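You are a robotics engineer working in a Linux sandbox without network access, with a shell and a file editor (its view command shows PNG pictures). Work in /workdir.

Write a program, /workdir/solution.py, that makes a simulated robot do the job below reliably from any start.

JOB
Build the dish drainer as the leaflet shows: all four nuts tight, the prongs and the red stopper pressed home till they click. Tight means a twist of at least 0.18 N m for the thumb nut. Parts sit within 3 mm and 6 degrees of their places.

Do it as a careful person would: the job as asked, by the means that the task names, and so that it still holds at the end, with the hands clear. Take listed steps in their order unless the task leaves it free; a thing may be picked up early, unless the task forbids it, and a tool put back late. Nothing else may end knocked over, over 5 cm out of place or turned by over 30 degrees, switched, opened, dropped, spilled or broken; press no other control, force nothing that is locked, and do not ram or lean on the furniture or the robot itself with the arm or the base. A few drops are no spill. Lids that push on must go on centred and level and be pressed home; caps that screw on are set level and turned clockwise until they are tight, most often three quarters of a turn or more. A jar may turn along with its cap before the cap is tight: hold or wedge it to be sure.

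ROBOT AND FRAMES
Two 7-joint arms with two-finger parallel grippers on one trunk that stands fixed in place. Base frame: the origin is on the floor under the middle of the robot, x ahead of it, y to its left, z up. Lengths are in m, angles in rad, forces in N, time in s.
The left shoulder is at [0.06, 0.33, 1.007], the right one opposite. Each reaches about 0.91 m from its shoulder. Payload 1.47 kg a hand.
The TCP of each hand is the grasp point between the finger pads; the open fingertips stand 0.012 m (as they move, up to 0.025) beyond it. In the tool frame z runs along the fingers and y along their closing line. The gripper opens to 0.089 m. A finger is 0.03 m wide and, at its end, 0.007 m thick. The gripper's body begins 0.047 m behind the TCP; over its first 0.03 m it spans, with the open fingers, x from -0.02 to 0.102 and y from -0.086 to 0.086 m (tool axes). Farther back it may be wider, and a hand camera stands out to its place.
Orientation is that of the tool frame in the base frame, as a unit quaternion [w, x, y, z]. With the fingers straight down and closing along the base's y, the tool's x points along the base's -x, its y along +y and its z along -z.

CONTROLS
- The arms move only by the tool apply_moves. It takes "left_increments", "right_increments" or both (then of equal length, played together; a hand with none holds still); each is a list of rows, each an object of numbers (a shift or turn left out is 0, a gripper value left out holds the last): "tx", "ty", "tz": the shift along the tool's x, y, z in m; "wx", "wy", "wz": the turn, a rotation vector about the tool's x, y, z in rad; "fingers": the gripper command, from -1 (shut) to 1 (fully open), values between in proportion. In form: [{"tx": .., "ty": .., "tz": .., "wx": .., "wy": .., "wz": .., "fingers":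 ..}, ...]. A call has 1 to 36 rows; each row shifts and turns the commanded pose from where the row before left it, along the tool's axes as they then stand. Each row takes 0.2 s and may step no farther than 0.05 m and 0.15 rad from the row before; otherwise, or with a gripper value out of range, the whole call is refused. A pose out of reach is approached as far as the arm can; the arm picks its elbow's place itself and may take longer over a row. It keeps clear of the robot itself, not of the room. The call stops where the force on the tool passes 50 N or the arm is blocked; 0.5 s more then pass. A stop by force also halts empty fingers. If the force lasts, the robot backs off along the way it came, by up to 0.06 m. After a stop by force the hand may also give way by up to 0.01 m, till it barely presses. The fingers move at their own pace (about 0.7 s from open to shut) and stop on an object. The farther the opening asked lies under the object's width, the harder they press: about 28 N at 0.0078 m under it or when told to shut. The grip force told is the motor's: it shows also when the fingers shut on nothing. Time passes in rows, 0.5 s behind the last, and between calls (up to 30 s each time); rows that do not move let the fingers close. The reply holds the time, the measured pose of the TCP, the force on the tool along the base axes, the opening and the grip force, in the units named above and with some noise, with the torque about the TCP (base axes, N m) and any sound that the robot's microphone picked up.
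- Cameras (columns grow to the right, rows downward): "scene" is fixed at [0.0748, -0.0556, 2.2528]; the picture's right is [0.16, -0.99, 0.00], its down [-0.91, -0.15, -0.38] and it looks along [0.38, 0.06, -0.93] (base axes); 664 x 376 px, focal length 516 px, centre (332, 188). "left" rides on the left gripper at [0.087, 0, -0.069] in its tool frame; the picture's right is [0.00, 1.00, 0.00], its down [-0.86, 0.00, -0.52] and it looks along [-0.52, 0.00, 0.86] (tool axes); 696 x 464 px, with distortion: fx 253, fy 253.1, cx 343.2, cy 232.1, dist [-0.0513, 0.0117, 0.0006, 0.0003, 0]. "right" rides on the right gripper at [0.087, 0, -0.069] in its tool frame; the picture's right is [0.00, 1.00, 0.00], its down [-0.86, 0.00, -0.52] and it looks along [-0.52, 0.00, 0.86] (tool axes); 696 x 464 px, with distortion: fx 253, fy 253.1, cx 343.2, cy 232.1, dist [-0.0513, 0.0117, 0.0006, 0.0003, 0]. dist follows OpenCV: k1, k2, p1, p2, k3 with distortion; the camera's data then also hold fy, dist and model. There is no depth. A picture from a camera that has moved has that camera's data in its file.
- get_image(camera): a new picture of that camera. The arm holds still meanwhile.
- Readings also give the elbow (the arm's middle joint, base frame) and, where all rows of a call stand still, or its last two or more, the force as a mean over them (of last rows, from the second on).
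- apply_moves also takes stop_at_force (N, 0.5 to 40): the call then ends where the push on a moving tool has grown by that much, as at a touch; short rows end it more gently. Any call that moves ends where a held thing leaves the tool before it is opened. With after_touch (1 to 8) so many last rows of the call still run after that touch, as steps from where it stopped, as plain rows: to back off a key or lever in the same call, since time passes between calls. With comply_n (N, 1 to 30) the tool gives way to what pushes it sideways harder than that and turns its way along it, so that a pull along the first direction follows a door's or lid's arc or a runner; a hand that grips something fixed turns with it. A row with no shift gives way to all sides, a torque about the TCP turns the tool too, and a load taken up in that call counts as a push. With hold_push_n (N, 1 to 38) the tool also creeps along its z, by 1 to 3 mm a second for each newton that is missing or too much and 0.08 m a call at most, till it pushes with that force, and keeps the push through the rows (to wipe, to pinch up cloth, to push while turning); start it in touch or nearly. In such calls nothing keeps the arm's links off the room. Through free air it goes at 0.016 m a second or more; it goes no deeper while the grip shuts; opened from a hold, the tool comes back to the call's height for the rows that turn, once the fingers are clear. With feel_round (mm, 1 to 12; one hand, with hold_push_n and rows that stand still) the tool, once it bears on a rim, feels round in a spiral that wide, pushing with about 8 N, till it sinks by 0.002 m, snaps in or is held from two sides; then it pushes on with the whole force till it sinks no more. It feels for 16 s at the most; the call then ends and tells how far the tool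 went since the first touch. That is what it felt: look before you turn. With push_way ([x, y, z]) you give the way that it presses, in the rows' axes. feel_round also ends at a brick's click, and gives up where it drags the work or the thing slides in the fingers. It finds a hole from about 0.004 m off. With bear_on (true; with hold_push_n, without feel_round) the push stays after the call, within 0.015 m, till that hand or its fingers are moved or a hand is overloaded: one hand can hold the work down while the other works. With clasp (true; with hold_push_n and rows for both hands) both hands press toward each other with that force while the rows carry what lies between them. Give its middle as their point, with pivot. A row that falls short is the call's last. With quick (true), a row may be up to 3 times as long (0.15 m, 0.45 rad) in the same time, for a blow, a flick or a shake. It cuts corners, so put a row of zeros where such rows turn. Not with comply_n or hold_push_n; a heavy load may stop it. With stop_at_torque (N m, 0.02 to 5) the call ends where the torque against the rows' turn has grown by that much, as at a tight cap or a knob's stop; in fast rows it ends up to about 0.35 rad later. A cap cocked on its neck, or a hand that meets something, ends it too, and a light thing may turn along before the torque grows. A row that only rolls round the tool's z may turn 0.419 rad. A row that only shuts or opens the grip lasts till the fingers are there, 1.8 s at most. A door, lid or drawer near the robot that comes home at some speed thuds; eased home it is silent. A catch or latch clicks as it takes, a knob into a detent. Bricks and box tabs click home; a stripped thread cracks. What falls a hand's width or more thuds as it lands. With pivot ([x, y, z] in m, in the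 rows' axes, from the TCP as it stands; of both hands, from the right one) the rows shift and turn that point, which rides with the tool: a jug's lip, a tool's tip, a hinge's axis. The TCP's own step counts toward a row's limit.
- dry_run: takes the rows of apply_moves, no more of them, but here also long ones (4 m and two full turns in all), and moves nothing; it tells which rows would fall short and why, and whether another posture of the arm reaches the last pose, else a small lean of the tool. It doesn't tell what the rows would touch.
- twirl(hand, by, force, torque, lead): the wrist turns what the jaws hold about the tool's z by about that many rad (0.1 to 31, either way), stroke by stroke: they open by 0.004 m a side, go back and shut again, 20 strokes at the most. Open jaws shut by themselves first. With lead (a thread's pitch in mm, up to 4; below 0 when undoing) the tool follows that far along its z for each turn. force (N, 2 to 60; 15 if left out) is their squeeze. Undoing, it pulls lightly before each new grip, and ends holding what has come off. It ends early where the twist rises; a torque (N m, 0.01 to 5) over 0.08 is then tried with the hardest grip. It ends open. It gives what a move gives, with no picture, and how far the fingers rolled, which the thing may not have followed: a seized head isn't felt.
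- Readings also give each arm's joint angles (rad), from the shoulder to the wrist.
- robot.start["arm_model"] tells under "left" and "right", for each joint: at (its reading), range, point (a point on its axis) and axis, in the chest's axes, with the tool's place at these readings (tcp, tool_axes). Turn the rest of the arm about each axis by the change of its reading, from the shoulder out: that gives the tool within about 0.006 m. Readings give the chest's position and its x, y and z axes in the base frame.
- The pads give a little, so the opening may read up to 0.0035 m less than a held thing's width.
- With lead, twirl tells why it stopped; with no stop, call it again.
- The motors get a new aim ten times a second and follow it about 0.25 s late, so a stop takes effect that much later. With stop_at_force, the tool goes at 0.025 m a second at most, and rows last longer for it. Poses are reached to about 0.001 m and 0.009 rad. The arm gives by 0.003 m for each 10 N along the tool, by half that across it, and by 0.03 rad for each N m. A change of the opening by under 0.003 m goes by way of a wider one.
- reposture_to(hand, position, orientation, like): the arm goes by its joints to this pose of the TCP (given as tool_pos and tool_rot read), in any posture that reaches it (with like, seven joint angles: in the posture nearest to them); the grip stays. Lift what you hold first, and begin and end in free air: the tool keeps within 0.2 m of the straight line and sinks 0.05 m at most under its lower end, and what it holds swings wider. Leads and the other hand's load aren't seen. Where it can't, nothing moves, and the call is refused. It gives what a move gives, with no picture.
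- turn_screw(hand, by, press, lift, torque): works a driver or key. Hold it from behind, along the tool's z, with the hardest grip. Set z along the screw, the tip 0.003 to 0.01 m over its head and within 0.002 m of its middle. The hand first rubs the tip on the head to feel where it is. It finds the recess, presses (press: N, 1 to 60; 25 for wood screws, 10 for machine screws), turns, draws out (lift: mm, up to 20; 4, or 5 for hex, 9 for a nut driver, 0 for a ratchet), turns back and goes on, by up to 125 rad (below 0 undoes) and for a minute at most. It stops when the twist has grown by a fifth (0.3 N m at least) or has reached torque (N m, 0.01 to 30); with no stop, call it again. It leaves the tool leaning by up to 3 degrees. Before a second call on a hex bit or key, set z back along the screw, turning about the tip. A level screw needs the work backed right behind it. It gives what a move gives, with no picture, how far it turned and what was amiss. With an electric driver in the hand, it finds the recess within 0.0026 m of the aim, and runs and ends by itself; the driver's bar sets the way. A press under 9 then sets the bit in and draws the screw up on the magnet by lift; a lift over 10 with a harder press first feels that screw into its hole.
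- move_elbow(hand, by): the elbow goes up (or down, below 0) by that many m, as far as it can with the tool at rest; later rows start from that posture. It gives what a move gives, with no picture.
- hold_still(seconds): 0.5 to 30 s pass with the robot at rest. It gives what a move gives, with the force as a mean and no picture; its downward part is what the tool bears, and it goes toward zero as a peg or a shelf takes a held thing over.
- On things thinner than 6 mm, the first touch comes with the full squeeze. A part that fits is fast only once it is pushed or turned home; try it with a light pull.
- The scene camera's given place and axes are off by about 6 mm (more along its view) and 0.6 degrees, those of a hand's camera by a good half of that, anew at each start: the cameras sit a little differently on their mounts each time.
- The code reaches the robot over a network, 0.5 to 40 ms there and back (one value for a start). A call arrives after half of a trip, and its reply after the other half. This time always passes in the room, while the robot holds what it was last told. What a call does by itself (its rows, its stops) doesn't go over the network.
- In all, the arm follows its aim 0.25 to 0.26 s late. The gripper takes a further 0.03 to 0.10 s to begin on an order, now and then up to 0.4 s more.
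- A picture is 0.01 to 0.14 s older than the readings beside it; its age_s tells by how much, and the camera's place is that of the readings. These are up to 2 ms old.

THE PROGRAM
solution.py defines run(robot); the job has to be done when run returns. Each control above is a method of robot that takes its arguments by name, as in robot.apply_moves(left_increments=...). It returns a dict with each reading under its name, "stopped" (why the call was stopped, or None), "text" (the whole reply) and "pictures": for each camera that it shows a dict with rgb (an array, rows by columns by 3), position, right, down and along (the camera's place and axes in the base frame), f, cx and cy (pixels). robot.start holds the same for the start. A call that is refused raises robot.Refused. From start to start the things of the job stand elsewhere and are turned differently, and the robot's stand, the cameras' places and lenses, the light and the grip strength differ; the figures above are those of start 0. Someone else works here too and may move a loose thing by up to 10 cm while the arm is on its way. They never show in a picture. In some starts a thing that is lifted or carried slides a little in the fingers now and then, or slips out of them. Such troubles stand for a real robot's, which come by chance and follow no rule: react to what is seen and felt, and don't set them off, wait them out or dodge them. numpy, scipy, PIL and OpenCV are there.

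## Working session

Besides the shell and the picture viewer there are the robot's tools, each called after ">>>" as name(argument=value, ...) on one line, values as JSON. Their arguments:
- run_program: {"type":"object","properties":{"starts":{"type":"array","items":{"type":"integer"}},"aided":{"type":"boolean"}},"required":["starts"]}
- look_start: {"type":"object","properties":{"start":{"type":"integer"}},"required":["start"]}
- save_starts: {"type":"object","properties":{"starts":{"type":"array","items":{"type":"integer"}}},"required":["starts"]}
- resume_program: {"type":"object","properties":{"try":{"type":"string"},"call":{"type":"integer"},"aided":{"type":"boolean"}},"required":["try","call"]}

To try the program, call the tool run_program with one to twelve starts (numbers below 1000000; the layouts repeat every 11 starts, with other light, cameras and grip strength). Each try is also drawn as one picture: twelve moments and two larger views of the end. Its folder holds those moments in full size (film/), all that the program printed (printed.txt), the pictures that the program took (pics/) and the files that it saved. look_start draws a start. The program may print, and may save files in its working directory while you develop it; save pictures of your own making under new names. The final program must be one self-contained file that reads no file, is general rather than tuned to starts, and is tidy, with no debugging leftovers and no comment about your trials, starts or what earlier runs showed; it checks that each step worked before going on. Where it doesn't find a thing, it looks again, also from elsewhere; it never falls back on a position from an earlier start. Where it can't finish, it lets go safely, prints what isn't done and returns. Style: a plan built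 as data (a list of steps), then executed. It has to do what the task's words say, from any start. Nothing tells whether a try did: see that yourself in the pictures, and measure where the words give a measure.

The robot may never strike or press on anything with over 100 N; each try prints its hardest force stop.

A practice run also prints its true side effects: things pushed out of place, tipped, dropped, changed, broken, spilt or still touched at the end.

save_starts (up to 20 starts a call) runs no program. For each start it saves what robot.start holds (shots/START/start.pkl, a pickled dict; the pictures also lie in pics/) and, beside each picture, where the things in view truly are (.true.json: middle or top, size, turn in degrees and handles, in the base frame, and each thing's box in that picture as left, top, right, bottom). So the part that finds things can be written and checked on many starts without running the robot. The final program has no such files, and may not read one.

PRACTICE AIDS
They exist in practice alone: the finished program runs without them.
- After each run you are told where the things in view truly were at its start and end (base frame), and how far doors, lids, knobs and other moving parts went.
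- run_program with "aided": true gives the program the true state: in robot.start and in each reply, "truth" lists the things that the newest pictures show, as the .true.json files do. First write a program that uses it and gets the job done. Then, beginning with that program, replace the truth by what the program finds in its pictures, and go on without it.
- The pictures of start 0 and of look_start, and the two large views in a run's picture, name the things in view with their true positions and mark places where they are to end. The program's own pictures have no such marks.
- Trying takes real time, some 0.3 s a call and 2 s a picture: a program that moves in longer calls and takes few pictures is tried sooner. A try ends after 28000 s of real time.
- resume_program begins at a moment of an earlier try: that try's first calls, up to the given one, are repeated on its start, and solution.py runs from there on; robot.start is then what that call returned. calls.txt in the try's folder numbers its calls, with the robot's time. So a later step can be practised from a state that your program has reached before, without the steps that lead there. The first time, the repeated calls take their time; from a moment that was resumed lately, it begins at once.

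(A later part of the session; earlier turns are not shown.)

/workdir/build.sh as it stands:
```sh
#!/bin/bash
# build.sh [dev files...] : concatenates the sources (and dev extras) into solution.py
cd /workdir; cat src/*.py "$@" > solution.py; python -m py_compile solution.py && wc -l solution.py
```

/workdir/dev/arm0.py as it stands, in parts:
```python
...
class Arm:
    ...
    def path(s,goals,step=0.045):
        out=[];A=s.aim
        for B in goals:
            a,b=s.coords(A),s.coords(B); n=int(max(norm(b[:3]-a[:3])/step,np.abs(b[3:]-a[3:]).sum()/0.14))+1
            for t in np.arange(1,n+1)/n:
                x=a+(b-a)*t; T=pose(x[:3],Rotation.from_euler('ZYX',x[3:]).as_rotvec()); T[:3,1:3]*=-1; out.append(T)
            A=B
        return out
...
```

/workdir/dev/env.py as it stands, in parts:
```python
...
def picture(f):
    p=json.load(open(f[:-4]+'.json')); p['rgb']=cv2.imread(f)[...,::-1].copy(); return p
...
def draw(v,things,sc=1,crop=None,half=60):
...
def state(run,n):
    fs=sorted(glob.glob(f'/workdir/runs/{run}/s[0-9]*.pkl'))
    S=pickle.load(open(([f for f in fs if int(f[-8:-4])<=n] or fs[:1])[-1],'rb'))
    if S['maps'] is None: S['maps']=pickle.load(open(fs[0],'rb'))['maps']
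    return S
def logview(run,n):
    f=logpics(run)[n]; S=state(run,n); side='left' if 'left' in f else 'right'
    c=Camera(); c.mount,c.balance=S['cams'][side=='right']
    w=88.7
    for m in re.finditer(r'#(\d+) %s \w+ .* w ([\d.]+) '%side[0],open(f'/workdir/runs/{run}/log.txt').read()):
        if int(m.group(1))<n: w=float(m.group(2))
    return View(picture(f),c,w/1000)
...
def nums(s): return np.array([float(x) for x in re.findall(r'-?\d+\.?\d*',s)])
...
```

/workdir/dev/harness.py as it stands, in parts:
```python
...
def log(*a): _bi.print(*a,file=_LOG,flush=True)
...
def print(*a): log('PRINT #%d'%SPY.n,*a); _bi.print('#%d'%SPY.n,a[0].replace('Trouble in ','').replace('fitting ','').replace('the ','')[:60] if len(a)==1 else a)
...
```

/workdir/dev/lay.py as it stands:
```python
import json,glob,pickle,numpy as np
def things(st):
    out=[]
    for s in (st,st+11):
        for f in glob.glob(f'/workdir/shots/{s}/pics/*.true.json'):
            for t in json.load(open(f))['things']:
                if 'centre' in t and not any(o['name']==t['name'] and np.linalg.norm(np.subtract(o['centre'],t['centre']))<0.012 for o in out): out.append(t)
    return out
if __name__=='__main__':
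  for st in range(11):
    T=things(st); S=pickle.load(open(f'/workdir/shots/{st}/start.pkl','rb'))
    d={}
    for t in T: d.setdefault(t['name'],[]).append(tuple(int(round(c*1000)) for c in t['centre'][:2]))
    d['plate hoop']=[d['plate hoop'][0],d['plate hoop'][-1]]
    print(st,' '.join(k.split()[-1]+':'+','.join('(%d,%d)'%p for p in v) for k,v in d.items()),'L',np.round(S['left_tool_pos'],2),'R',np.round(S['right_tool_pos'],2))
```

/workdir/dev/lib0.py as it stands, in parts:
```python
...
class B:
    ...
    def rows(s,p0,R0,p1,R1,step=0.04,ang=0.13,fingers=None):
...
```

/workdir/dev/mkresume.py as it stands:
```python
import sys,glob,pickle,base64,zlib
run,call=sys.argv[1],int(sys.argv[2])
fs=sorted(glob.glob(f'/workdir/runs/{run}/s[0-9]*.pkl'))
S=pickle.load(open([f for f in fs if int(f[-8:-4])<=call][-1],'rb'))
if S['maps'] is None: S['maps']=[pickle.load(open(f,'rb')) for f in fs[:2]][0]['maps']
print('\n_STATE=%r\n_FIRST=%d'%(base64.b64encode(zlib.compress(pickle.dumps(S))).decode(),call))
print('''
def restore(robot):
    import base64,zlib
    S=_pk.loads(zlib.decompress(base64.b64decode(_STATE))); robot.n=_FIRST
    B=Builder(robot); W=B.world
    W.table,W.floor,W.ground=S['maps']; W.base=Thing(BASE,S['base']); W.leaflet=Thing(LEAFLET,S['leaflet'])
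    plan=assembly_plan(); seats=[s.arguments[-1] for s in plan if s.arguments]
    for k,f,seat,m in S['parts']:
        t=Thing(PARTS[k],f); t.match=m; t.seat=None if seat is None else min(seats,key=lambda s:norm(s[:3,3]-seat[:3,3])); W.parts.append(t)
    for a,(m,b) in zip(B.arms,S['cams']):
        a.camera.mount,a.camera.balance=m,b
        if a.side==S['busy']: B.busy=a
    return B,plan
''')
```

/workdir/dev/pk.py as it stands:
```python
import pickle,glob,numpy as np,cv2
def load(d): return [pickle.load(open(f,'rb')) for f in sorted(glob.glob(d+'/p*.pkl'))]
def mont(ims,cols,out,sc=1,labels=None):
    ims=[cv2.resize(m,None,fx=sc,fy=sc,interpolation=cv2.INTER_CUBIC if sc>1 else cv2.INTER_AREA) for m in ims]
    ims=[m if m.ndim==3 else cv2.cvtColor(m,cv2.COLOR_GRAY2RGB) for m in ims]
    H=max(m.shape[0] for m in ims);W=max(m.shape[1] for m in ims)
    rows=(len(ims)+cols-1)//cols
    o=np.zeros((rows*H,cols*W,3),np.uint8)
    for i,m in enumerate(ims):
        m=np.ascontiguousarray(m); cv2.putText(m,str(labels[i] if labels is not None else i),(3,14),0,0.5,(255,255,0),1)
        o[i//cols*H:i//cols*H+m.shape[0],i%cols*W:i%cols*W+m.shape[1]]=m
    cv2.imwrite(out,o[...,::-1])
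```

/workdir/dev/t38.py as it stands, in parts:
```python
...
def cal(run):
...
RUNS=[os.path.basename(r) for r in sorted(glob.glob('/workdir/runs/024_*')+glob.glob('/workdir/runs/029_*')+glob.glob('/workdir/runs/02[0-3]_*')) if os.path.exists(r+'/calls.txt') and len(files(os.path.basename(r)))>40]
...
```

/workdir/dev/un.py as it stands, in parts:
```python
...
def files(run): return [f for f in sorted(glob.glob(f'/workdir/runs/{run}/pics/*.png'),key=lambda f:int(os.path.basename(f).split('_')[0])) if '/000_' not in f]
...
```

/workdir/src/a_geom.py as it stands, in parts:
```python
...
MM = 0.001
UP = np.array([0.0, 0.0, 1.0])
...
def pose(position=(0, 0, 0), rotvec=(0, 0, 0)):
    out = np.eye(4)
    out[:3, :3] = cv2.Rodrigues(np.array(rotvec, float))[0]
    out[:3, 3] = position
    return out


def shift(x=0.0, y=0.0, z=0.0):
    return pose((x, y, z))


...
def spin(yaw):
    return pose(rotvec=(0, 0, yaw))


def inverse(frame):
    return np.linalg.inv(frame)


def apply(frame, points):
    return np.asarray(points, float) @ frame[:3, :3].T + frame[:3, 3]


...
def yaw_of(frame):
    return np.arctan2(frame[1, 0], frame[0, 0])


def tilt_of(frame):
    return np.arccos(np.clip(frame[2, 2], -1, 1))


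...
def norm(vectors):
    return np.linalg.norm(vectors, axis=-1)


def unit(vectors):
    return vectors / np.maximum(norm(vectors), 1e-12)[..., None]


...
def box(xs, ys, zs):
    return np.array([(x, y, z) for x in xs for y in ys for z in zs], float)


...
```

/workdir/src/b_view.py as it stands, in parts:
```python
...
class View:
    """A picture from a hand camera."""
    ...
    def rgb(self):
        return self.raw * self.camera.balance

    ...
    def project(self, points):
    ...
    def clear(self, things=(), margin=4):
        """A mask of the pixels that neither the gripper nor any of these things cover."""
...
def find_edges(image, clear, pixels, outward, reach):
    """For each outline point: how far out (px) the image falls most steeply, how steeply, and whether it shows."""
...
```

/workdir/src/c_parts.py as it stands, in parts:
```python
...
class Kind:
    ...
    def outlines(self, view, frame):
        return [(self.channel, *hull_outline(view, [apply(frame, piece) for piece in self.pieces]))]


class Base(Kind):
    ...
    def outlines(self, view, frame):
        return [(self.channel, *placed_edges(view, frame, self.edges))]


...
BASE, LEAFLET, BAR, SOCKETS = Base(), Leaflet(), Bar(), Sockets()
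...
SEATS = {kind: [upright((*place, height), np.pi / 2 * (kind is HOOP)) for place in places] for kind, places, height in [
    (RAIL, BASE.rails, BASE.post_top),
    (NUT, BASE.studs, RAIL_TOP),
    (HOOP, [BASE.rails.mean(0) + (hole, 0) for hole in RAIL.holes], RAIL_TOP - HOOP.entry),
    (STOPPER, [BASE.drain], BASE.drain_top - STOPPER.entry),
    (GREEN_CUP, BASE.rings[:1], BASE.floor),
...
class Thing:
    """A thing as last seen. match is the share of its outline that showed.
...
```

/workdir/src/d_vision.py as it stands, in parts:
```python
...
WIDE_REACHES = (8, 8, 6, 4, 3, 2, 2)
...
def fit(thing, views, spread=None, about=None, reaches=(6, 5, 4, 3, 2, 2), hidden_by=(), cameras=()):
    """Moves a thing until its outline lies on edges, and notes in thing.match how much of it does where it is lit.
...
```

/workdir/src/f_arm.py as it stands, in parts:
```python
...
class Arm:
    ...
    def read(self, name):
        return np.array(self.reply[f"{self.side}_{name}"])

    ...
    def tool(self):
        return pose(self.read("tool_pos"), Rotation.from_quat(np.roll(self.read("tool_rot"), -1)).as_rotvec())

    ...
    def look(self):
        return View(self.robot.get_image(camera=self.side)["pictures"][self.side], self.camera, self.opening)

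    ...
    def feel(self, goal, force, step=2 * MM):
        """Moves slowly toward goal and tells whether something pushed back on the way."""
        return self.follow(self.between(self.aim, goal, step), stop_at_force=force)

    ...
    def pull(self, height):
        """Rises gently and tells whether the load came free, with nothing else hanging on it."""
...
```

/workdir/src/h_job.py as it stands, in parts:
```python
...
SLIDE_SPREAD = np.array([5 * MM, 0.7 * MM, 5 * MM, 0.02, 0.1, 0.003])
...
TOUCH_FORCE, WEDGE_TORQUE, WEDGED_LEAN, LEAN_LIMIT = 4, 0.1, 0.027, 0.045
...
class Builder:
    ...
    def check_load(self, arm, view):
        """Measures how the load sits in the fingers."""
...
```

```bash
cd /workdir/dev; cat > t39.py <<'E'
from t38 import *
def lineups(run):
    f=f'/workdir/tmp/lu_{run}.pkl'
    base,cams,n=cal(run)
    V=[View(picture(g),cams['right' in g],0.022) for g in files(run)[24:70]]
    if not os.path.exists(f):
        out=[]; seated=[]; slid=False
        for i,v in enumerate(V):
            loc=(inverse(base)@v.tool)[:3,3]
            if i and abs(abs((inverse(base)@V[i-1].tool)[:2,3])-BASE.half).min()<6*MM and abs(v.tool[1,3]-V[i-1].tool[1,3])<4*MM and abs(v.tool[0,3]-V[i-1].tool[0,3])>5*MM and abs(v.tool[2,3]-V[i-1].tool[2,3])<8*MM and not out:
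                base=fit(Thing(BASE,shift(*(v.tool[:2,3]-V[i-1].tool[:2,3]))@base),[v],reaches=WIDE_REACHES).frame; slid=True
            for k,seat in enumerate(SEATS[RAIL]):
                tip=apply(inverse(base@seat)@v.tool,(0,0,25.3*MM))
                if abs(tip[1])<7*MM and abs(tip[0])<0.07 and abs((inverse(base)@v.tool)[1,1])>0.995:
                    best=max((fit(Thing(RAIL,base@shift(z=tip[2]-dz*MM)@seat),[v],SLIDE_SPREAD*[1,4,1,1,1,4],v.tool@shift(z=12*MM),WIDE_REACHES) for dz in (3,8,13)),key=lambda t:t.match)
                    if best.match>0.8 and (inverse(base@seat)@best.frame)[2,3]>10*MM: out.append((i,k,best.frame,base,slid))
        pickle.dump(out,open(f,'wb'))
    return V,pickle.load(open(f,'rb'))
VAR={'level':(0.4*BASE.spread,(4,3,2,2)),'4dof':(np.array([1.6*MM,1.6*MM,1*MM,0,0,.02]),(4,3,2,2)),'6dof':(np.array([1.6*MM,1.6*MM,1*MM,.002,.002,.02]),(4,3,2,2)),'6free':(np.array([2*MM,2*MM,2*MM,.01,.01,.02]),(4,3,2,2))}
def job(run):
    V,out=lineups(run); rows=[]
    for k in (0,1):
        mine=[o for o in out if o[1]==k]
        if not mine: continue
        base=mine[0][3]
        studs=np.c_[BASE.studs[2*k:2*k+2],[.049]*2]
        hs=[(inverse(base@SEATS[RAIL][k])@o[2])[2,3] for o in mine]
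        low=[o for o,h in zip(mine,hs) if 33*MM<h<55*MM]
        for o in low[:1]:
            hid=[Thing(RAIL,o[2])]+[Thing(RAIL,base@SEATS[RAIL][0])]*k
            es=[]
            for sp,re in VAR.values():
                b=Thing(BASE,base)
                for _ in range(2): fit(b,[V[o[0]]],sp,None,re,hid)
                e=(apply(inverse(base)@b.frame,studs)-studs)*1000; es.append([e[0,0],e[0,1],e[1,1]])
            rows.append((run,k,len(low),o[4],np.array(es)))
    return rows
if __name__=='__main__':
    with Pool(2) as p: R=[r for rs in p.map(job,RUNS) for r in rs]
    np.set_printoptions(precision=1,formatter={'float':lambda x:'%5.1f'%x})
    for r in R: print(r[0][:3],r[0][9:],r[1],'pecks%2d'%r[2],'S' if r[3] else ' ',*r[4])
    E=np.array([r[4] for r in R if not r[3]]); np.set_printoptions(precision=2,formatter=None); print(E.mean(0)); print(E.std(0))
E
time python t39.py
```

```text
020 132 0 pecks 1 S [  0.2  -0.5  -0.6] [  0.2  -0.3  -0.1] [  0.2  -0.3  -0.1] [  0.0  -0.2   0.1]
020 132 1 pecks 1 S [ -0.4   0.1  -0.2] [ -0.6   0.1  -0.2] [ -0.3   0.0  -0.2] [  0.0  -0.6  -0.9]
020 194 0 pecks 2   [ -1.5  -0.8   0.2] [ -1.2  -0.6   0.1] [ -1.1  -0.6   0.2] [ -1.4  -0.3   0.6]
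020 194 1 pecks 1   [  0.0   0.2   0.3] [  0.0   0.2   0.3] [  0.1   0.2   0.3] [  0.1   0.5   0.6]
020 195 0 pecks 1   [ -4.7  -3.0   0.6] [ -1.0  -0.8   0.1] [ -0.9  -0.8   0.2] [ -0.9  -0.7   0.3]
020 195 1 pecks 1   [ -0.0   0.4   0.1] [  0.0   0.1   0.3] [  0.1   0.1   0.3] [  0.1   0.7   0.8]
020 199 0 pecks 1 S [  0.6  -0.8  -0.1] [  0.6  -0.8  -0.2] [  0.6  -0.8  -0.3] [  0.7  -0.8  -0.3]
020 199 1 pecks 1 S [ -0.1   0.5  -0.0] [  0.0   0.2   0.4] [  0.0   0.2   0.4] [  0.0   0.7   0.9]
020 201 0 pecks 1   [ -0.2  -0.4  -0.0] [  0.7   0.0  -0.1] [  0.9   0.2  -0.1] [  1.1   1.1   0.9]
020 201 1 pecks 1   [  0.0   0.4   0.6] [  0.0   0.4   0.5] [  0.1   0.5   0.6] [  0.1   2.8   3.0]
020 202 0 pecks 1 S [  0.1  -0.3   0.1] [  0.1  -0.3   0.1] [  0.3  -0.1   0.1] [  0.3  -0.2  -0.0]
020 202 1 pecks 5 S [ -0.0   0.4   0.4] [  0.0   0.4   0.4] [  0.1   0.3   0.4] [  0.1   0.4   0.5]
020 203 0 pecks 1   [ -1.2  -0.6  -0.5] [ -1.3  -0.7  -0.5] [ -1.2  -0.6  -0.5] [ -1.2  -0.5  -0.4]
020 203 1 pecks 6   [ -0.0   0.3   0.2] [ -0.0   0.2   0.2] [ -0.0   0.3   0.3] [ -0.0   1.0   1.0]
020 204 0 pecks 1 S [  0.0  -0.4  -0.6] [ -0.4  -0.7  -0.6] [ -0.2  -0.6  -0.6] [ -0.0  -0.4  -0.5]
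020 204 1 pecks 1 S [ -0.0   0.0  -0.1] [ -0.0   0.0  -0.1] [ -0.0   0.0  -0.1] [ -0.0  -0.1  -0.3]
020 207 0 pecks 1 S [ -0.1  -0.4  -0.4] [ -0.9  -0.8  -0.3] [ -1.0  -0.8  -0.3] [ -1.1  -0.7  -0.1]
020 207 1 pecks 1 S [ -0.0   0.1  -0.0] [ -0.0   0.0  -0.0] [ -0.0   0.1   0.1] [ -0.0   0.7   0.7]
020 208 0 pecks 1 S [ -0.5  -0.5  -0.4] [ -0.5  -0.7  -0.5] [ -0.3  -0.5  -0.5] [ -0.2  -0.2  -0.4]
020 208 1 pecks 1 S [ -0.8  -0.1  -0.1] [ -0.7  -0.1  -0.1] [ -0.5  -0.1  -0.1] [ -0.6   0.2   0.3]
024 200 0 pecks 1   [ -0.5  -0.6  -0.5] [ -1.4  -1.0  -0.3] [ -1.6  -1.1  -0.3] [ -1.8  -1.0  -0.2]
024 200 1 pecks 1   [ -0.0  -0.2  -0.3] [  0.2  -0.2  -0.1] [  0.3  -0.1  -0.1] [ -0.2   1.0   0.9]
024 209 0 pecks 1 S [  0.5   0.0  -0.6] [  0.5   0.3   0.0] [  0.3   0.2   0.2] [  0.2   0.2   0.3]
024 209 1 pecks 1 S [  0.5   0.7   0.6] [  0.1   0.5   0.5] [ -0.2   0.4   0.4] [  1.2  -1.4  -1.5]
024 210 0 pecks 1 S [ -1.4  -0.7  -1.0] [ -1.4  -0.7  -1.0] [ -1.6  -0.8  -0.9] [ -1.6  -0.9  -1.0]
024 210 1 pecks 1 S [ -0.0   0.3   0.2] [ -0.0   0.3   0.2] [  0.0   0.3   0.2] [  0.0   0.5   0.4]
024 211 0 pecks 7   [ -1.9  -0.6   0.3] [ -0.8   0.1   0.1] [ -1.0   0.0   0.1] [ -1.1   0.2   0.3]
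024 211 1 pecks 1   [ -0.5   0.5   0.2] [ -0.5   0.5   0.2] [ -0.5   0.4   0.2] [ -0.5   0.4   0.1]
024 212 0 pecks 2   [ -0.6  -0.2  -0.1] [  0.1   0.2  -0.2] [  0.4   0.4  -0.2] [  0.4   1.2   0.7]
024 212 1 pecks 1   [ -0.0   0.4   0.1] [ -0.0   0.3   0.2] [ -0.0   0.4   0.3] [ -0.0   2.3   2.1]
024 213 0 pecks 1 S [  0.8   0.1  -0.5] [  0.6  -0.5  -0.6] [  0.4  -0.6  -0.5] [  0.3  -0.6  -0.6]
024 213 1 pecks 5 S [  0.0  -0.3  -0.0] [  0.0  -0.3  -0.0] [ -0.1  -0.2   0.0] [ -0.1   0.6   0.8]
024 214 0 pecks 2   [ -2.2  -1.3   0.2] [ -0.5  -0.4  -0.1] [ -0.7  -0.4  -0.0] [ -0.8  -0.1   0.3]
024 214 1 pecks 1   [ -0.1   0.5   0.0] [  0.0   0.2   0.2] [ -0.0   0.2   0.2] [ -0.0   1.0   1.1]
024 215 0 pecks 1 S [  0.1  -0.8  -1.0] [  0.2  -0.5  -0.9] [  0.1  -0.5  -0.9] [  0.2  -0.3  -0.7]
024 215 1 pecks 5 S [  0.0  -0.3  -0.2] [  0.0  -0.3  -0.2] [ -0.1  -0.2  -0.2] [ -0.1   1.1   1.1]
024 216 0 pecks 1   [ -0.1  -0.6  -0.6] [ -1.2  -1.2  -0.4] [ -1.4  -1.2  -0.3] [ -1.7  -1.1  -0.2]
024 216 1 pecks 1   [  0.3  -0.1  -0.2] [  0.3  -0.2  -0.2] [  0.3  -0.6  -0.5] [  0.3  -0.8  -0.7]
024 217 0 pecks 2   [  0.0   0.1  -0.2] [ -1.0  -0.6  -0.1] [ -1.1  -0.6  -0.1] [ -1.3  -0.6  -0.0]
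024 217 1 pecks 2   [ -0.0   0.8   0.7] [ -0.0   0.7   0.7] [ -0.0   0.7   0.7] [ -0.0   1.2   1.2]
024 218 0 pecks 7 S [ -1.5  -1.3   0.0] [ -1.0  -1.0  -0.1] [ -0.9  -0.9  -0.0] [ -1.0  -0.7   0.2]
024 218 1 pecks 1 S [  0.1  -0.4  -0.0] [  0.0  -0.4  -0.0] [  0.0  -0.3  -0.0] [  0.1   0.4   0.7]
024 219 0 pecks 1 S [  0.1  -0.0  -0.6] [ -1.2  -0.9  -0.5] [ -1.2  -0.8  -0.5] [ -1.3  -0.6  -0.1]
024 219 1 pecks 1 S [ -0.0   0.3   0.1] [ -0.0   0.4   0.1] [  0.0  -0.0  -0.2] [  0.0  -0.1  -0.2]
029 221 0 pecks 1 S [  1.0  -0.4  -0.1] [  0.9  -0.5  -0.4] [  1.0  -0.5  -0.4] [  0.9  -0.4  -0.4]
029 221 1 pecks 1 S [ -0.0  -0.1  -0.5] [  0.0  -0.4  -0.1] [  0.0  -0.4  -0.1] [  0.0   0.2   0.5]
029 222 0 pecks 1   [ -0.8  -1.1  -0.6] [ -0.1  -0.6  -0.6] [ -0.6  -0.8  -0.5] [ -1.0  -0.9  -0.5]
029 222 1 pecks 1   [ -0.5   0.2  -0.5] [ -0.1   0.3  -0.2] [  0.0   0.2  -0.1] [  0.0   0.7   0.4]
029 223 0 pecks 1   [ -0.2   0.5   0.0] [  0.5   0.7  -0.1] [  0.8   0.8  -0.0] [  0.9   1.4   0.7]
029 223 1 pecks 6   [ -0.0   0.6   0.2] [ -0.0   0.5   0.2] [ -0.0   0.5   0.3] [ -0.0   2.2   1.9]
029 224 0 pecks 1 S [  0.7  -0.2   0.2] [  0.7  -0.4   0.2] [  0.9  -0.2   0.2] [  0.9  -0.1   0.2]
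029 224 1 pecks 1 S [  0.0   0.2   0.5] [  0.0   0.2   0.5] [  0.1   0.2   0.5] [  0.1   0.9   1.2]
029 225 0 pecks 1   [  0.0   0.3  -0.2] [ -1.1  -0.3  -0.2] [ -1.3  -0.4  -0.2] [ -1.5  -0.6  -0.3]
029 225 1 pecks 1   [ -0.0   0.4   0.2] [  0.0   0.3   0.4] [ -0.0   0.4   0.5] [ -0.0   1.2   1.2]
029 226 0 pecks 1 S [ -0.5  -1.2  -0.9] [ -0.3  -1.0  -0.9] [ -0.1  -0.9  -0.9] [ -0.1  -0.8  -0.8]
029 226 1 pecks 1 S [  0.0  -0.4  -0.2] [  0.0  -0.4  -0.3] [  0.1  -0.4  -0.2] [  0.1   0.5   0.7]
029 227 0 pecks 1   [  0.9  -0.4  -0.7] [ -0.3  -1.1  -0.6] [ -0.6  -1.2  -0.5] [ -0.8  -1.2  -0.4]
029 227 1 pecks 1   [  0.0  -0.1  -0.1] [  0.0  -0.1  -0.1] [ -0.0  -0.1  -0.1] [ -0.0   0.0  -0.0]
029 228 0 pecks 7   [  1.6   0.4  -1.0] [ -0.9  -1.1  -0.6] [ -1.2  -1.2  -0.6] [ -1.4  -0.9  -0.2]
029 228 1 pecks 4   [  0.0   0.0   0.0] [  0.0   0.0   0.0] [ -0.0   0.0   0.0] [ -0.0   0.1   0.2]
029 229 0 pecks 7 S [ -2.3  -1.0  -0.2] [ -2.1  -0.9  -0.3] [ -1.9  -0.8  -0.2] [ -1.9  -0.5   0.2]
029 229 1 pecks 1 S [  0.0  -0.2  -0.1] [  0.0  -0.2  -0.1] [  0.1  -0.2  -0.0] [  0.1   0.6   0.8]
029 230 0 pecks 1 S [  1.4   0.7  -0.7] [ -0.3  -0.6  -0.6] [ -0.3  -0.6  -0.7] [ -0.4  -1.0  -1.1]
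029 230 1 pecks 1 S [  0.0   0.2   0.0] [  0.0   0.2   0.0] [  0.0  -0.2  -0.2] [  0.1  -0.2  -0.3]
029 231 0 pecks 2 S [  0.4   0.4  -0.4] [  0.5   0.8   0.5] [  0.2   0.8   0.7] [  0.1   0.8   0.9]
029 242 0 pecks 2 S [  0.3   0.4  -0.3] [ -0.1   0.4   0.5] [ -0.5   0.4   0.8] [ -0.8   0.3   1.0]
029 242 1 pecks 1 S [  0.8   0.6   0.6] [  0.6   0.6   0.5] [  0.5   0.5   0.4] [  0.7  -0.7  -0.8]
[[-0.41 -0.13 -0.06]
 [-0.31 -0.14 -0.03]
 [-0.35 -0.14 -0.01]
 [-0.43  0.35  0.51]]
[[1.07 0.74 0.39]
 [0.57 0.55 0.32]
 [0.65 0.59 0.34]
 [0.75 1.06 0.81]]
real	0m30.055s
user	0m50.740s
sys	0m1.620s
```

```bash
cd /workdir/dev; cat > t40.py <<'E'
from t39 import *
ims=[]
for run,k in (('029_start229',0),('029_start228',0),('029_start223',1),('024_start215',1)):
    V,out=lineups(run)
    mine=[o for o in out if o[1]==k]; base=mine[0][3]
    hs=[(inverse(base@SEATS[RAIL][k])@o[2])[2,3] for o in mine]; print(run,np.array(hs)*1000,[o[0] for o in mine])
    o=[o for o,h in zip(mine,hs) if 33*MM<h<55*MM][0]
    ims.append(np.hstack([draw(V[o[0]-1],[Thing(BASE,base)]),draw(V[o[0]],[Thing(BASE,base),Thing(RAIL,o[2])])]))
cv2.imwrite('../tmp/a.png',np.vstack(ims)[...,::-1])
E
python t40.py
```

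```text
029_start229 [102.98  41.12  39.03  39.35  40.37  40.26  40.13  39.52] [10, 11, 12, 13, 14, 15, 16, 17]
029_start228 [104.03  39.82  39.31  39.22  39.53  39.98  39.55  39.68] [2, 3, 4, 5, 6, 7, 8, 9]
029_start223 [104.13  37.88  39.41  40.99  39.86  41.04  39.89] [7, 8, 9, 10, 11, 12, 13]
024_start215 [105.43  39.02  40.25  39.93  39.4   40.74] [11, 12, 13, 14, 15, 16]
```

View /workdir/tmp/a.png

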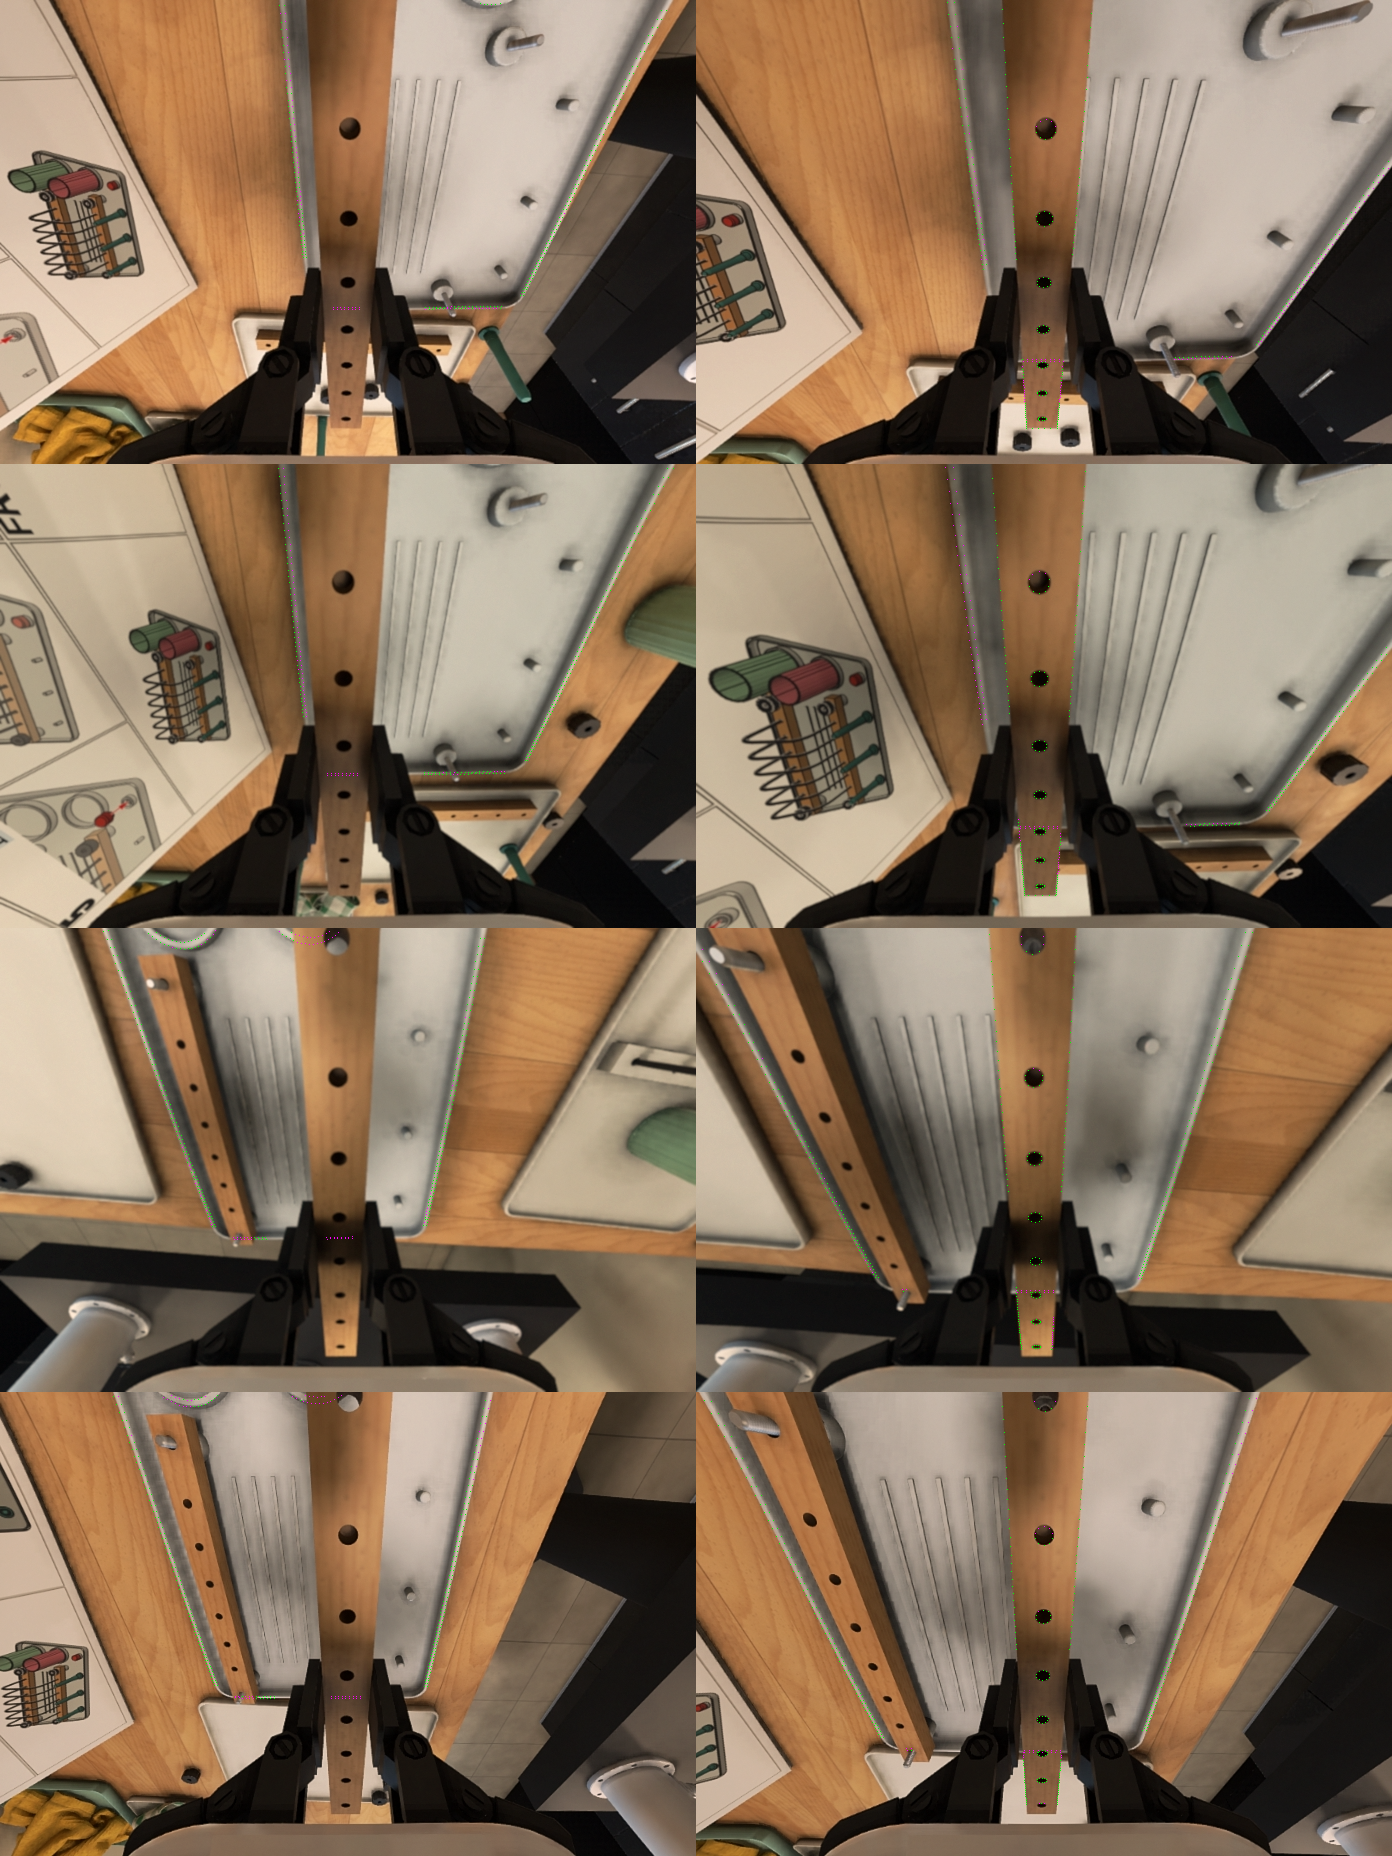

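```bash
cd /workdir/dev; cat > t41.py <<'E'
import glob,re,collections
H=collections.defaultdict(collections.Counter)
for f in sorted(glob.glob('/workdir/runs/0[12][0-9]_*/log.txt')):
    if int(f.split('/')[3][:3])<17: continue
    kind=None;n=None
    for l in open(f):
        if l.startswith('> pick_up'): kind=l.split("'")[1]
        if l.startswith('>'):
            if n is not None: H[kind0][n]+=1
            n=0 if l.startswith('> insert') else None; kind0=kind
        elif n is not None and "{'stop_at_force': 4}" in l: n+=1
for k,v in H.items(): print(k,sorted(v.items()))
E
python t41.py; ls ../runs/02[0-3]*/log.txt
cat > x6.py <<'E'

# ---- experiment: un-jam
def _run(robot):
    import base64,zlib
    B,plan=restore(robot); S=_pk.loads(zlib.decompress(base64.b64decode(_STATE))); W=B.world
    arm=B.arms[0]; B.busy=arm; B.load=W.parts[S['load']]; B.hold=S['hold']
    def show():
        v=arm.look(); B.check_load(arm,v); B.check_load(arm,v); log('ENDS',apply(inverse(W.base.frame)@B.load.frame,[(-.11,0,0),(.11,0,0)])*1000,[(t['centre'],t['yaw'],t['tilt']) for t in SPY.truth if 'base' in t['name']])
    show()
    for _ in range(2):
        low,high=sorted(apply(B.load.frame,box((-.11,.11),[0],[0])),key=lambda p:p[2])
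        turn=np.cross(unit(high-low),unit((high-low)*[1,1,0]))
        goal=pose(high,turn)@shift(*-high)@arm.aim
        log('TURN',turn*1000,arm.feel(goal,TOUCH_FORCE))
        show()
    log('PULL',arm.pull(11*MM)); show()
E
python mkresume.py 029_start231 148 > r.py; cd ..; ./build.sh dev/harness.py dev/r.py dev/x6.py
```

```text
rail [(0, 5), (1, 75), (2, 13), (4, 1), (5, 1), (6, 2), (7, 4), (8, 1), (15, 1)]
nut [(0, 22), (1, 136), (2, 14), (3, 1), (4, 2), (5, 1), (6, 1), (13, 1), (18, 1)]
hoop [(1, 160), (2, 5), (5, 3), (7, 1)]
stopper [(0, 2), (1, 19), (2, 2), (3, 1), (6, 2), (7, 1), (14, 1), (18, 2)]
green cup [(1, 22)]
pink cup [(1, 19), (2, 2), (5, 1)]
prong [(1, 41), (2, 14), (3, 1), (5, 4), (6, 5), (7, 1)]
../runs/020_start132/log.txt
../runs/020_start194/log.txt
../runs/020_start195/log.txt
../runs/020_start199/log.txt
../runs/020_start200/log.txt
../runs/020_start201/log.txt
../runs/020_start202/log.txt
../runs/020_start203/log.txt
../runs/020_start204/log.txt
../runs/020_start207/log.txt
../runs/020_start208/log.txt
2061 solution.py
```

>>> resume_program(try="029_start231", call=148, aided=true)

```text
start 231: the program ran to its end; ended at 230 s after 7 calls; force stops 0; side effects: dr rail2 is still touched; picture: runs/030_start231/film.png
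truly, at the start (base frame, m): drainer base middle [0.584, -0.036, 0.764], turned -177.0 degrees; beech rail middle [0.595, 0.25, 0.752], turned 0.0 degrees; beech rail middle [0.595, 0.305, 0.752], turned 0.0 degrees; plate hoop middle [0.67, -0.217, 0.791], turned -90.0 degrees; plate hoop middle [0.67, -0.254, 0.791], turned -90.0 degrees; plate hoop middle [0.67, -0.292, 0.791], turned -90.0 degrees; plate hoop middle [0.67, -0.33, 0.791], turned -90.0 degrees; plate hoop middle [0.67, -0.368, 0.791], turned -90.0 degrees; plate hoop middle [0.67, -0.406, 0.791], turned -90.0 degrees; cutlery cup middle [0.538, -0.287, 0.788], turned -19.0 degrees; cutlery cup middle [0.69, -0.469, 0.784], turned 4.0 degrees; thumb nut middle [0.575, 0.15, 0.748], turned -174.0 degrees; thumb nut middle [0.884, 0.334, 0.748], turned 58.0 degrees; thumb nut middle [0.513, 0.131, 0.748], turned -117.0 degrees; thumb nut middle [0.453, 0.158, 0.748], turned 57.0 degrees; glass prong middle [0.507, 0.532, 0.783], turned 154.0 degrees
truly, at the end (base frame, m): drainer base middle [0.531, -0.033, 0.764], turned -176.0 degrees; beech rail middle [0.595, 0.25, 0.752], turned 0.0 degrees; beech rail middle [0.572, -0.111, 0.809], turned 4.0 degrees; plate hoop middle [0.67, -0.217, 0.791], turned -90.0 degrees; plate hoop middle [0.67, -0.254, 0.791], turned -90.0 degrees; plate hoop middle [0.67, -0.292, 0.791], turned -90.0 degrees; plate hoop middle [0.67, -0.33, 0.791], turned -90.0 degrees; plate hoop middle [0.67, -0.368, 0.791], turned -90.0 degrees; plate hoop middle [0.67, -0.406, 0.791], turned -90.0 degrees; cutlery cup middle [0.538, -0.287, 0.788], turned -19.0 degrees; cutlery cup middle [0.69, -0.469, 0.784], turned 4.0 degrees; thumb nut middle [0.575, 0.15, 0.748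], turned -174.0 degrees; thumb nut middle [0.884, 0.334, 0.748], turned 58.0 degrees; thumb nut middle [0.513, 0.131, 0.748], turned -117.0 degrees; thumb nut middle [0.453, 0.158, 0.748], turned 57.0 degrees; glass prong middle [0.507, 0.532, 0.783], turned 154.0 degrees
```

```bash
cd /workdir; ./build.sh; grep -v "inhand\|  fit" runs/030_start231/log.txt | cut -c1-200
```

```text
1937 solution.py
   #149 pic left
ENDS [[  73.4   80.    49.1]
 [-146.    81.8   32.3]] [([0.532, -0.033, 0.764], -176.0, 0)]
   #150 l apply 5 t 228.0 [ 567.6 -111.1  820.2] F [1.2, -0.1, -1.6] Tz -0.02 w 22.1 20.6 j [ 0.7  0.1 -0.3  1. ] {'stop_at_force': 4}  
TURN [  5.  -78.4   0. ] False
   #151 pic left
ENDS [[  74.5   80.9   49.4]
 [-145.6   81.7   48. ]] [([0.531, -0.033, 0.764], -176.0, 0)]
   #152 l apply 1 t 228.8 [ 567.4 -111.4  821. ] F [0.2, -1.4, -0.4] Tz 0.02 w 22.1 20.6 j [ 0.7  0.1 -0.3  1. ] {'stop_at_force': 4}  
TURN [ 0.6 -8.3  0. ] False
   #153 pic left
ENDS [[  74.1   81.    49.6]
 [-145.9   81.7   49.7]] [([0.531, -0.033, 0.764], -176.0, 0)]
   #154 l apply 4 t 230.2 [ 566.3 -111.   832.3] F [0.3, 0.4, -0.3] Tz -0.01 w 22.1 20.9 j [ 0.7  0.1 -0.3  1. ] {'stop_at_force': 3.5}  
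PULL True
   #155 pic left
ENDS [[  75.4   80.4   61.1]
 [-144.6   81.2   61.1]] [([0.531, -0.033, 0.764], -176.0, 0)]
real 243.10679650306702
```

```bash
cd /workdir/dev; cat > t42.py <<'E'
from t38 import *
P0,T0,N0=BASE.edges
def group(p,n):
    if abs(p[2]-.02)<1e-6:
        ax=int(abs(n[1])>.5); outer=abs(abs(p[ax])-BASE.half[ax])<1e-5
        return (0 if outer else 4)+2*ax+int(p[ax]>0)
    c=min([*BASE.rings,BASE.drain],key=lambda c:norm(p[:2]-c) if (abs(p[2]-.016)<1e-6)==(c is BASE.drain) else 9)
    return 8+2*(abs(p[2]-.016)<1e-6)+int((p[:2]-c)@n[:2]<0)
G=np.array([group(p,n) for p,n in zip(P0,N0)])
def job(run):
    base,cams,n=cal(run); out=[]
    for g in files(run)[8:24]:
        v=View(picture(g),cams['right' in g],0.0887)
        (ch,P,O),=BASE.outlines(v,base); px=v.project(P)
        f,s,ok=find_edges(v.rgb@np.float32(ch),v.clear(),px,O,3)
        N=N0@base[:3,:3].T; ray=P-v.eye
        th=np.arctan2((ray*N).sum(1),-ray[:,2])
        perp=np.cos(th)[:,None]*N+np.sin(th)[:,None]*UP
        scale=((v.project(P+perp*MM)-px)*O).sum(1)
        out.append(np.c_[G,th,f/scale,s,scale][ok&(s>8)])
    return np.vstack(out)
if __name__=='__main__':
    with Pool(2) as p: D=np.vstack(p.map(job,RUNS))
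    np.save('../tmp/rim.npy',D)
    ims=[]
    for g in range(12):
        d=D[D[:,0]==g]
        h=np.histogram2d(-d[:,2],d[:,1],bins=(80,100),range=((-4,4),(-1.25,1.25)),weights=np.clip(d[:,3]/20,0,1)**2)[0]
        m=cv2.cvtColor(cv2.resize((255*np.sqrt(h/h.max())).astype(np.uint8),None,fx=3.4,fy=3.4,interpolation=cv2.INTER_NEAREST),cv2.COLOR_GRAY2BGR)
        for y in range(0,272,34): m[y,::3]=(0,0,255) if y==136 else (0,120,0)
        m[::3,170]=(0,0,255); m[:,0]=255
        cv2.putText(m,['out -x','out +x','out -y','out +y','in -x','in +x','in -y','in +y','ring out','ring in','drain out','drain in'][g],(5,15),0,.5,(0,255,255))
        ims.append(m)
    cv2.imwrite('../tmp/a.png',np.vstack([np.hstack(ims[i:i+4]) for i in (0,4,8)]))
E
time python t42.py
```

```text
real	0m14.845s
user	0m14.105s
sys	0m0.565s
```

View /workdir/tmp/a.png

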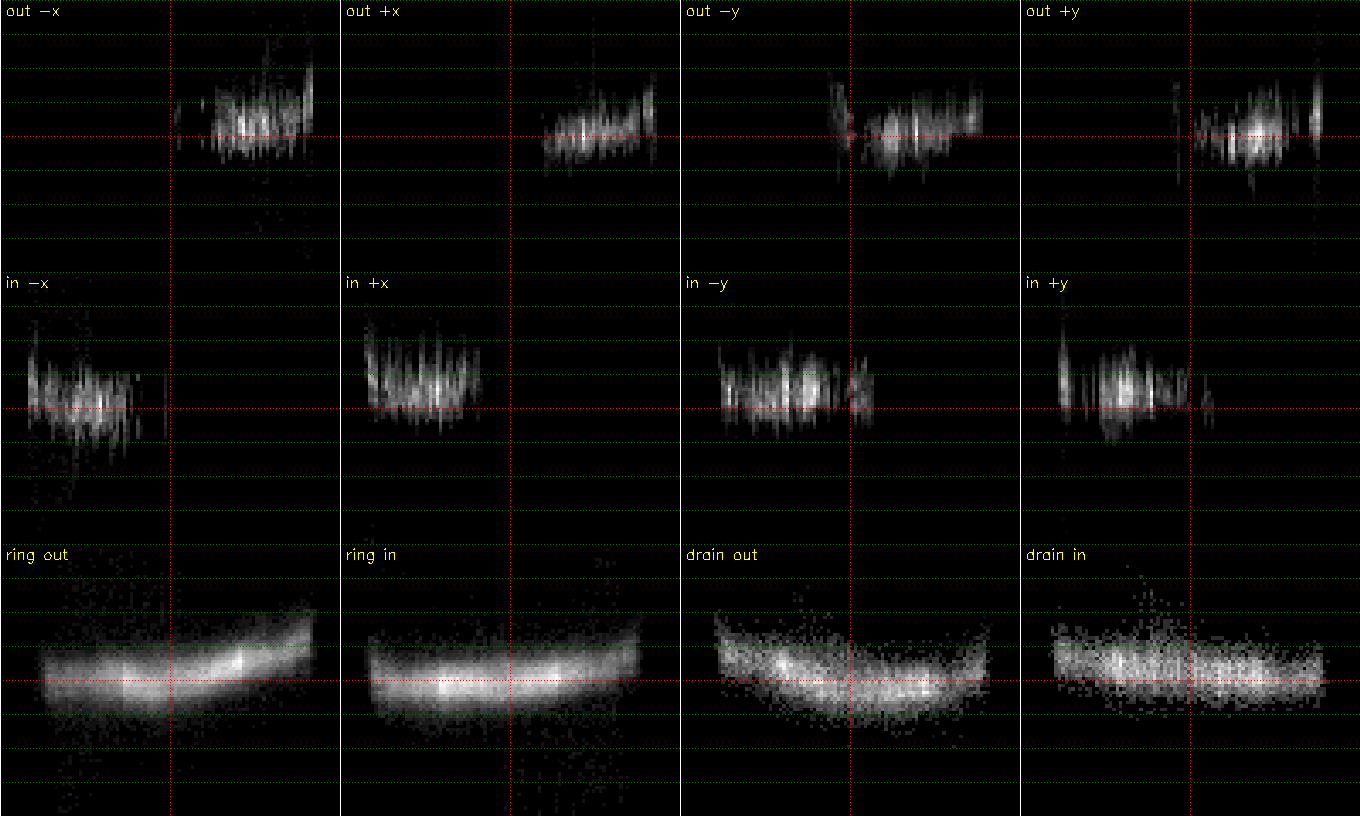

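```bash
cd /workdir/dev; cat > t43.py <<'E'
from env import *
from multiprocessing import Pool
cv2.setNumThreads(1)
def inserts(run):
    L=open(f'/workdir/runs/{run}/log.txt').read().split('\n'); out=[]; cur=None; n=0
    for l in L:
        m=re.match(r'   #(\d+) pic',l)
        if m: n=int(m.group(1))
        if l.startswith('> pick_up'): kind=l.split("'")[1]
        if l.startswith('> insert'): cur=dict(kind=kind,pics=[],loads=[],bases=[],pecks=[],ok=False,open=True); out.append(cur)
        elif l.startswith('>') and cur: cur['open']=False
        if cur and cur['open']:
            if l.startswith('  fit check_load') and n not in cur['pics']: cur['pics'].append(n); cur['loads'].append(nums(l)[-3:])
            if l.startswith('  fit check_base'): cur['bases'].append((n,nums(l)[-3:]))
            if "{'stop_at_force': 4}" in l: cur['pecks'].append((nums(prev.split('[')[1])[:3],nums(l.split('[')[1])[:3]))
            if re.match(r'   #\d+ . apply',l):
                if float(re.search(r' w [\d.]+ ([\d.]+)',l).group(1))>5: cur['end']=nums(l.split('[')[1])[:3]
                prev=l
            cur['last']=n
        if cur and l.startswith('  seated '+cur['kind']+' True') and n==cur['last']: cur['ok']=True
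    return out
LR=[f.split('/')[3] for f in sorted(glob.glob('/workdir/runs/0[12][0-9]_*/log.txt')) if 17<=int(f.split('/')[3][:3])<=20]
if __name__=='__main__':
  for name in ('prong','stopper','nut'):
    print(name); A=[]
    for run in LR:
        for c in inserts(run):
            if c['kind']==name and c['ok'] and c['pecks']:
                v=logview(run,c['pics'][1]); d=c['end']-c['pecks'][0][0]; d[2]=0
                b=state(run,c['last'])['base']; R=spin(yaw_of(v.tool))[:3,:3]
                A.append(d@R)
                if len(c['pecks'])>2: print(run,len(c['pecks']),'tool',(d@R)[:2],'base',(d@b[:3,:3])[:2],'lean %.2f'%(np.pi-tilt_of(v.tool)))
    print(np.mean(A,0),np.std(A,0))
E
time python t43.py
```

```text
prong
017_start159 5 tool [0.72 0.39] base [0.23 0.79] lean 0.05
019_start189 6 tool [-1.04  0.29] base [-0.55 -0.93] lean 0.01
019_start190 5 tool [-0.82 -0.27] base [-0.65  0.57] lean 0.30
019_start191 5 tool [-1.08 -0.95] base [ 0.29 -1.4 ] lean 0.01
019_start192 5 tool [-0.4   0.49] base [-0.59  0.22] lean 0.30
019_start194 6 tool [-0.46 -1.97] base [ 1.08 -1.72] lean 0.15
019_start194 7 tool [ 1.49 -1.  ] base [ 0.77 -1.61] lean 0.45
019_start196 6 tool [-0.83 -2.41] base [ 1.68 -1.92] lean 0.01
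020_start201 6 tool [-1.18 -1.09] base [-1.6   0.07] lean 0.29
020_start204 3 tool [0.72 1.74] base [-0.72  1.73] lean 0.01
020_start207 6 tool [-0.11 -1.16] base [ 0.95 -0.67] lean 0.01
[-0.25 -0.24  0.  ] [0.81 0.79 0.  ]
stopper
017_start160 6 tool [-0.69  0.33] base [-0.33 -0.68] lean 0.01
019_start196 14 tool [-3.7  -0.02] base [ 0.96 -3.57] lean 0.14
020_start203 6 tool [-0.92  0.8 ] base [-0.24 -1.19] lean 0.01
[-0.33  0.11  0.  ] [0.91 0.44 0.  ]
nut
017_start159 4 tool [1.19 1.08] base [-1.36  0.87] lean 0.14
017_start162 5 tool [-0.21 -0.46] base [ 0.29 -0.4 ] lean 0.01
018_start179 6 tool [-1.09 -0.26] base [-1.07  0.32] lean 0.16
018_start183 13 tool [-0.44 -0.41] base [-0.02 -0.6 ] lean 0.29
018_start185 3 tool [0.95 1.24] base [-0.61  1.44] lean 0.15
020_start132 4 tool [-1.39  0.38] base [ 0.71 -1.26] lean 0.01
[-0.08 -0.01  0.  ] [0.62 0.53 0.  ]
real	0m6.065s
user	0m5.155s
sys	0m0.615s
```

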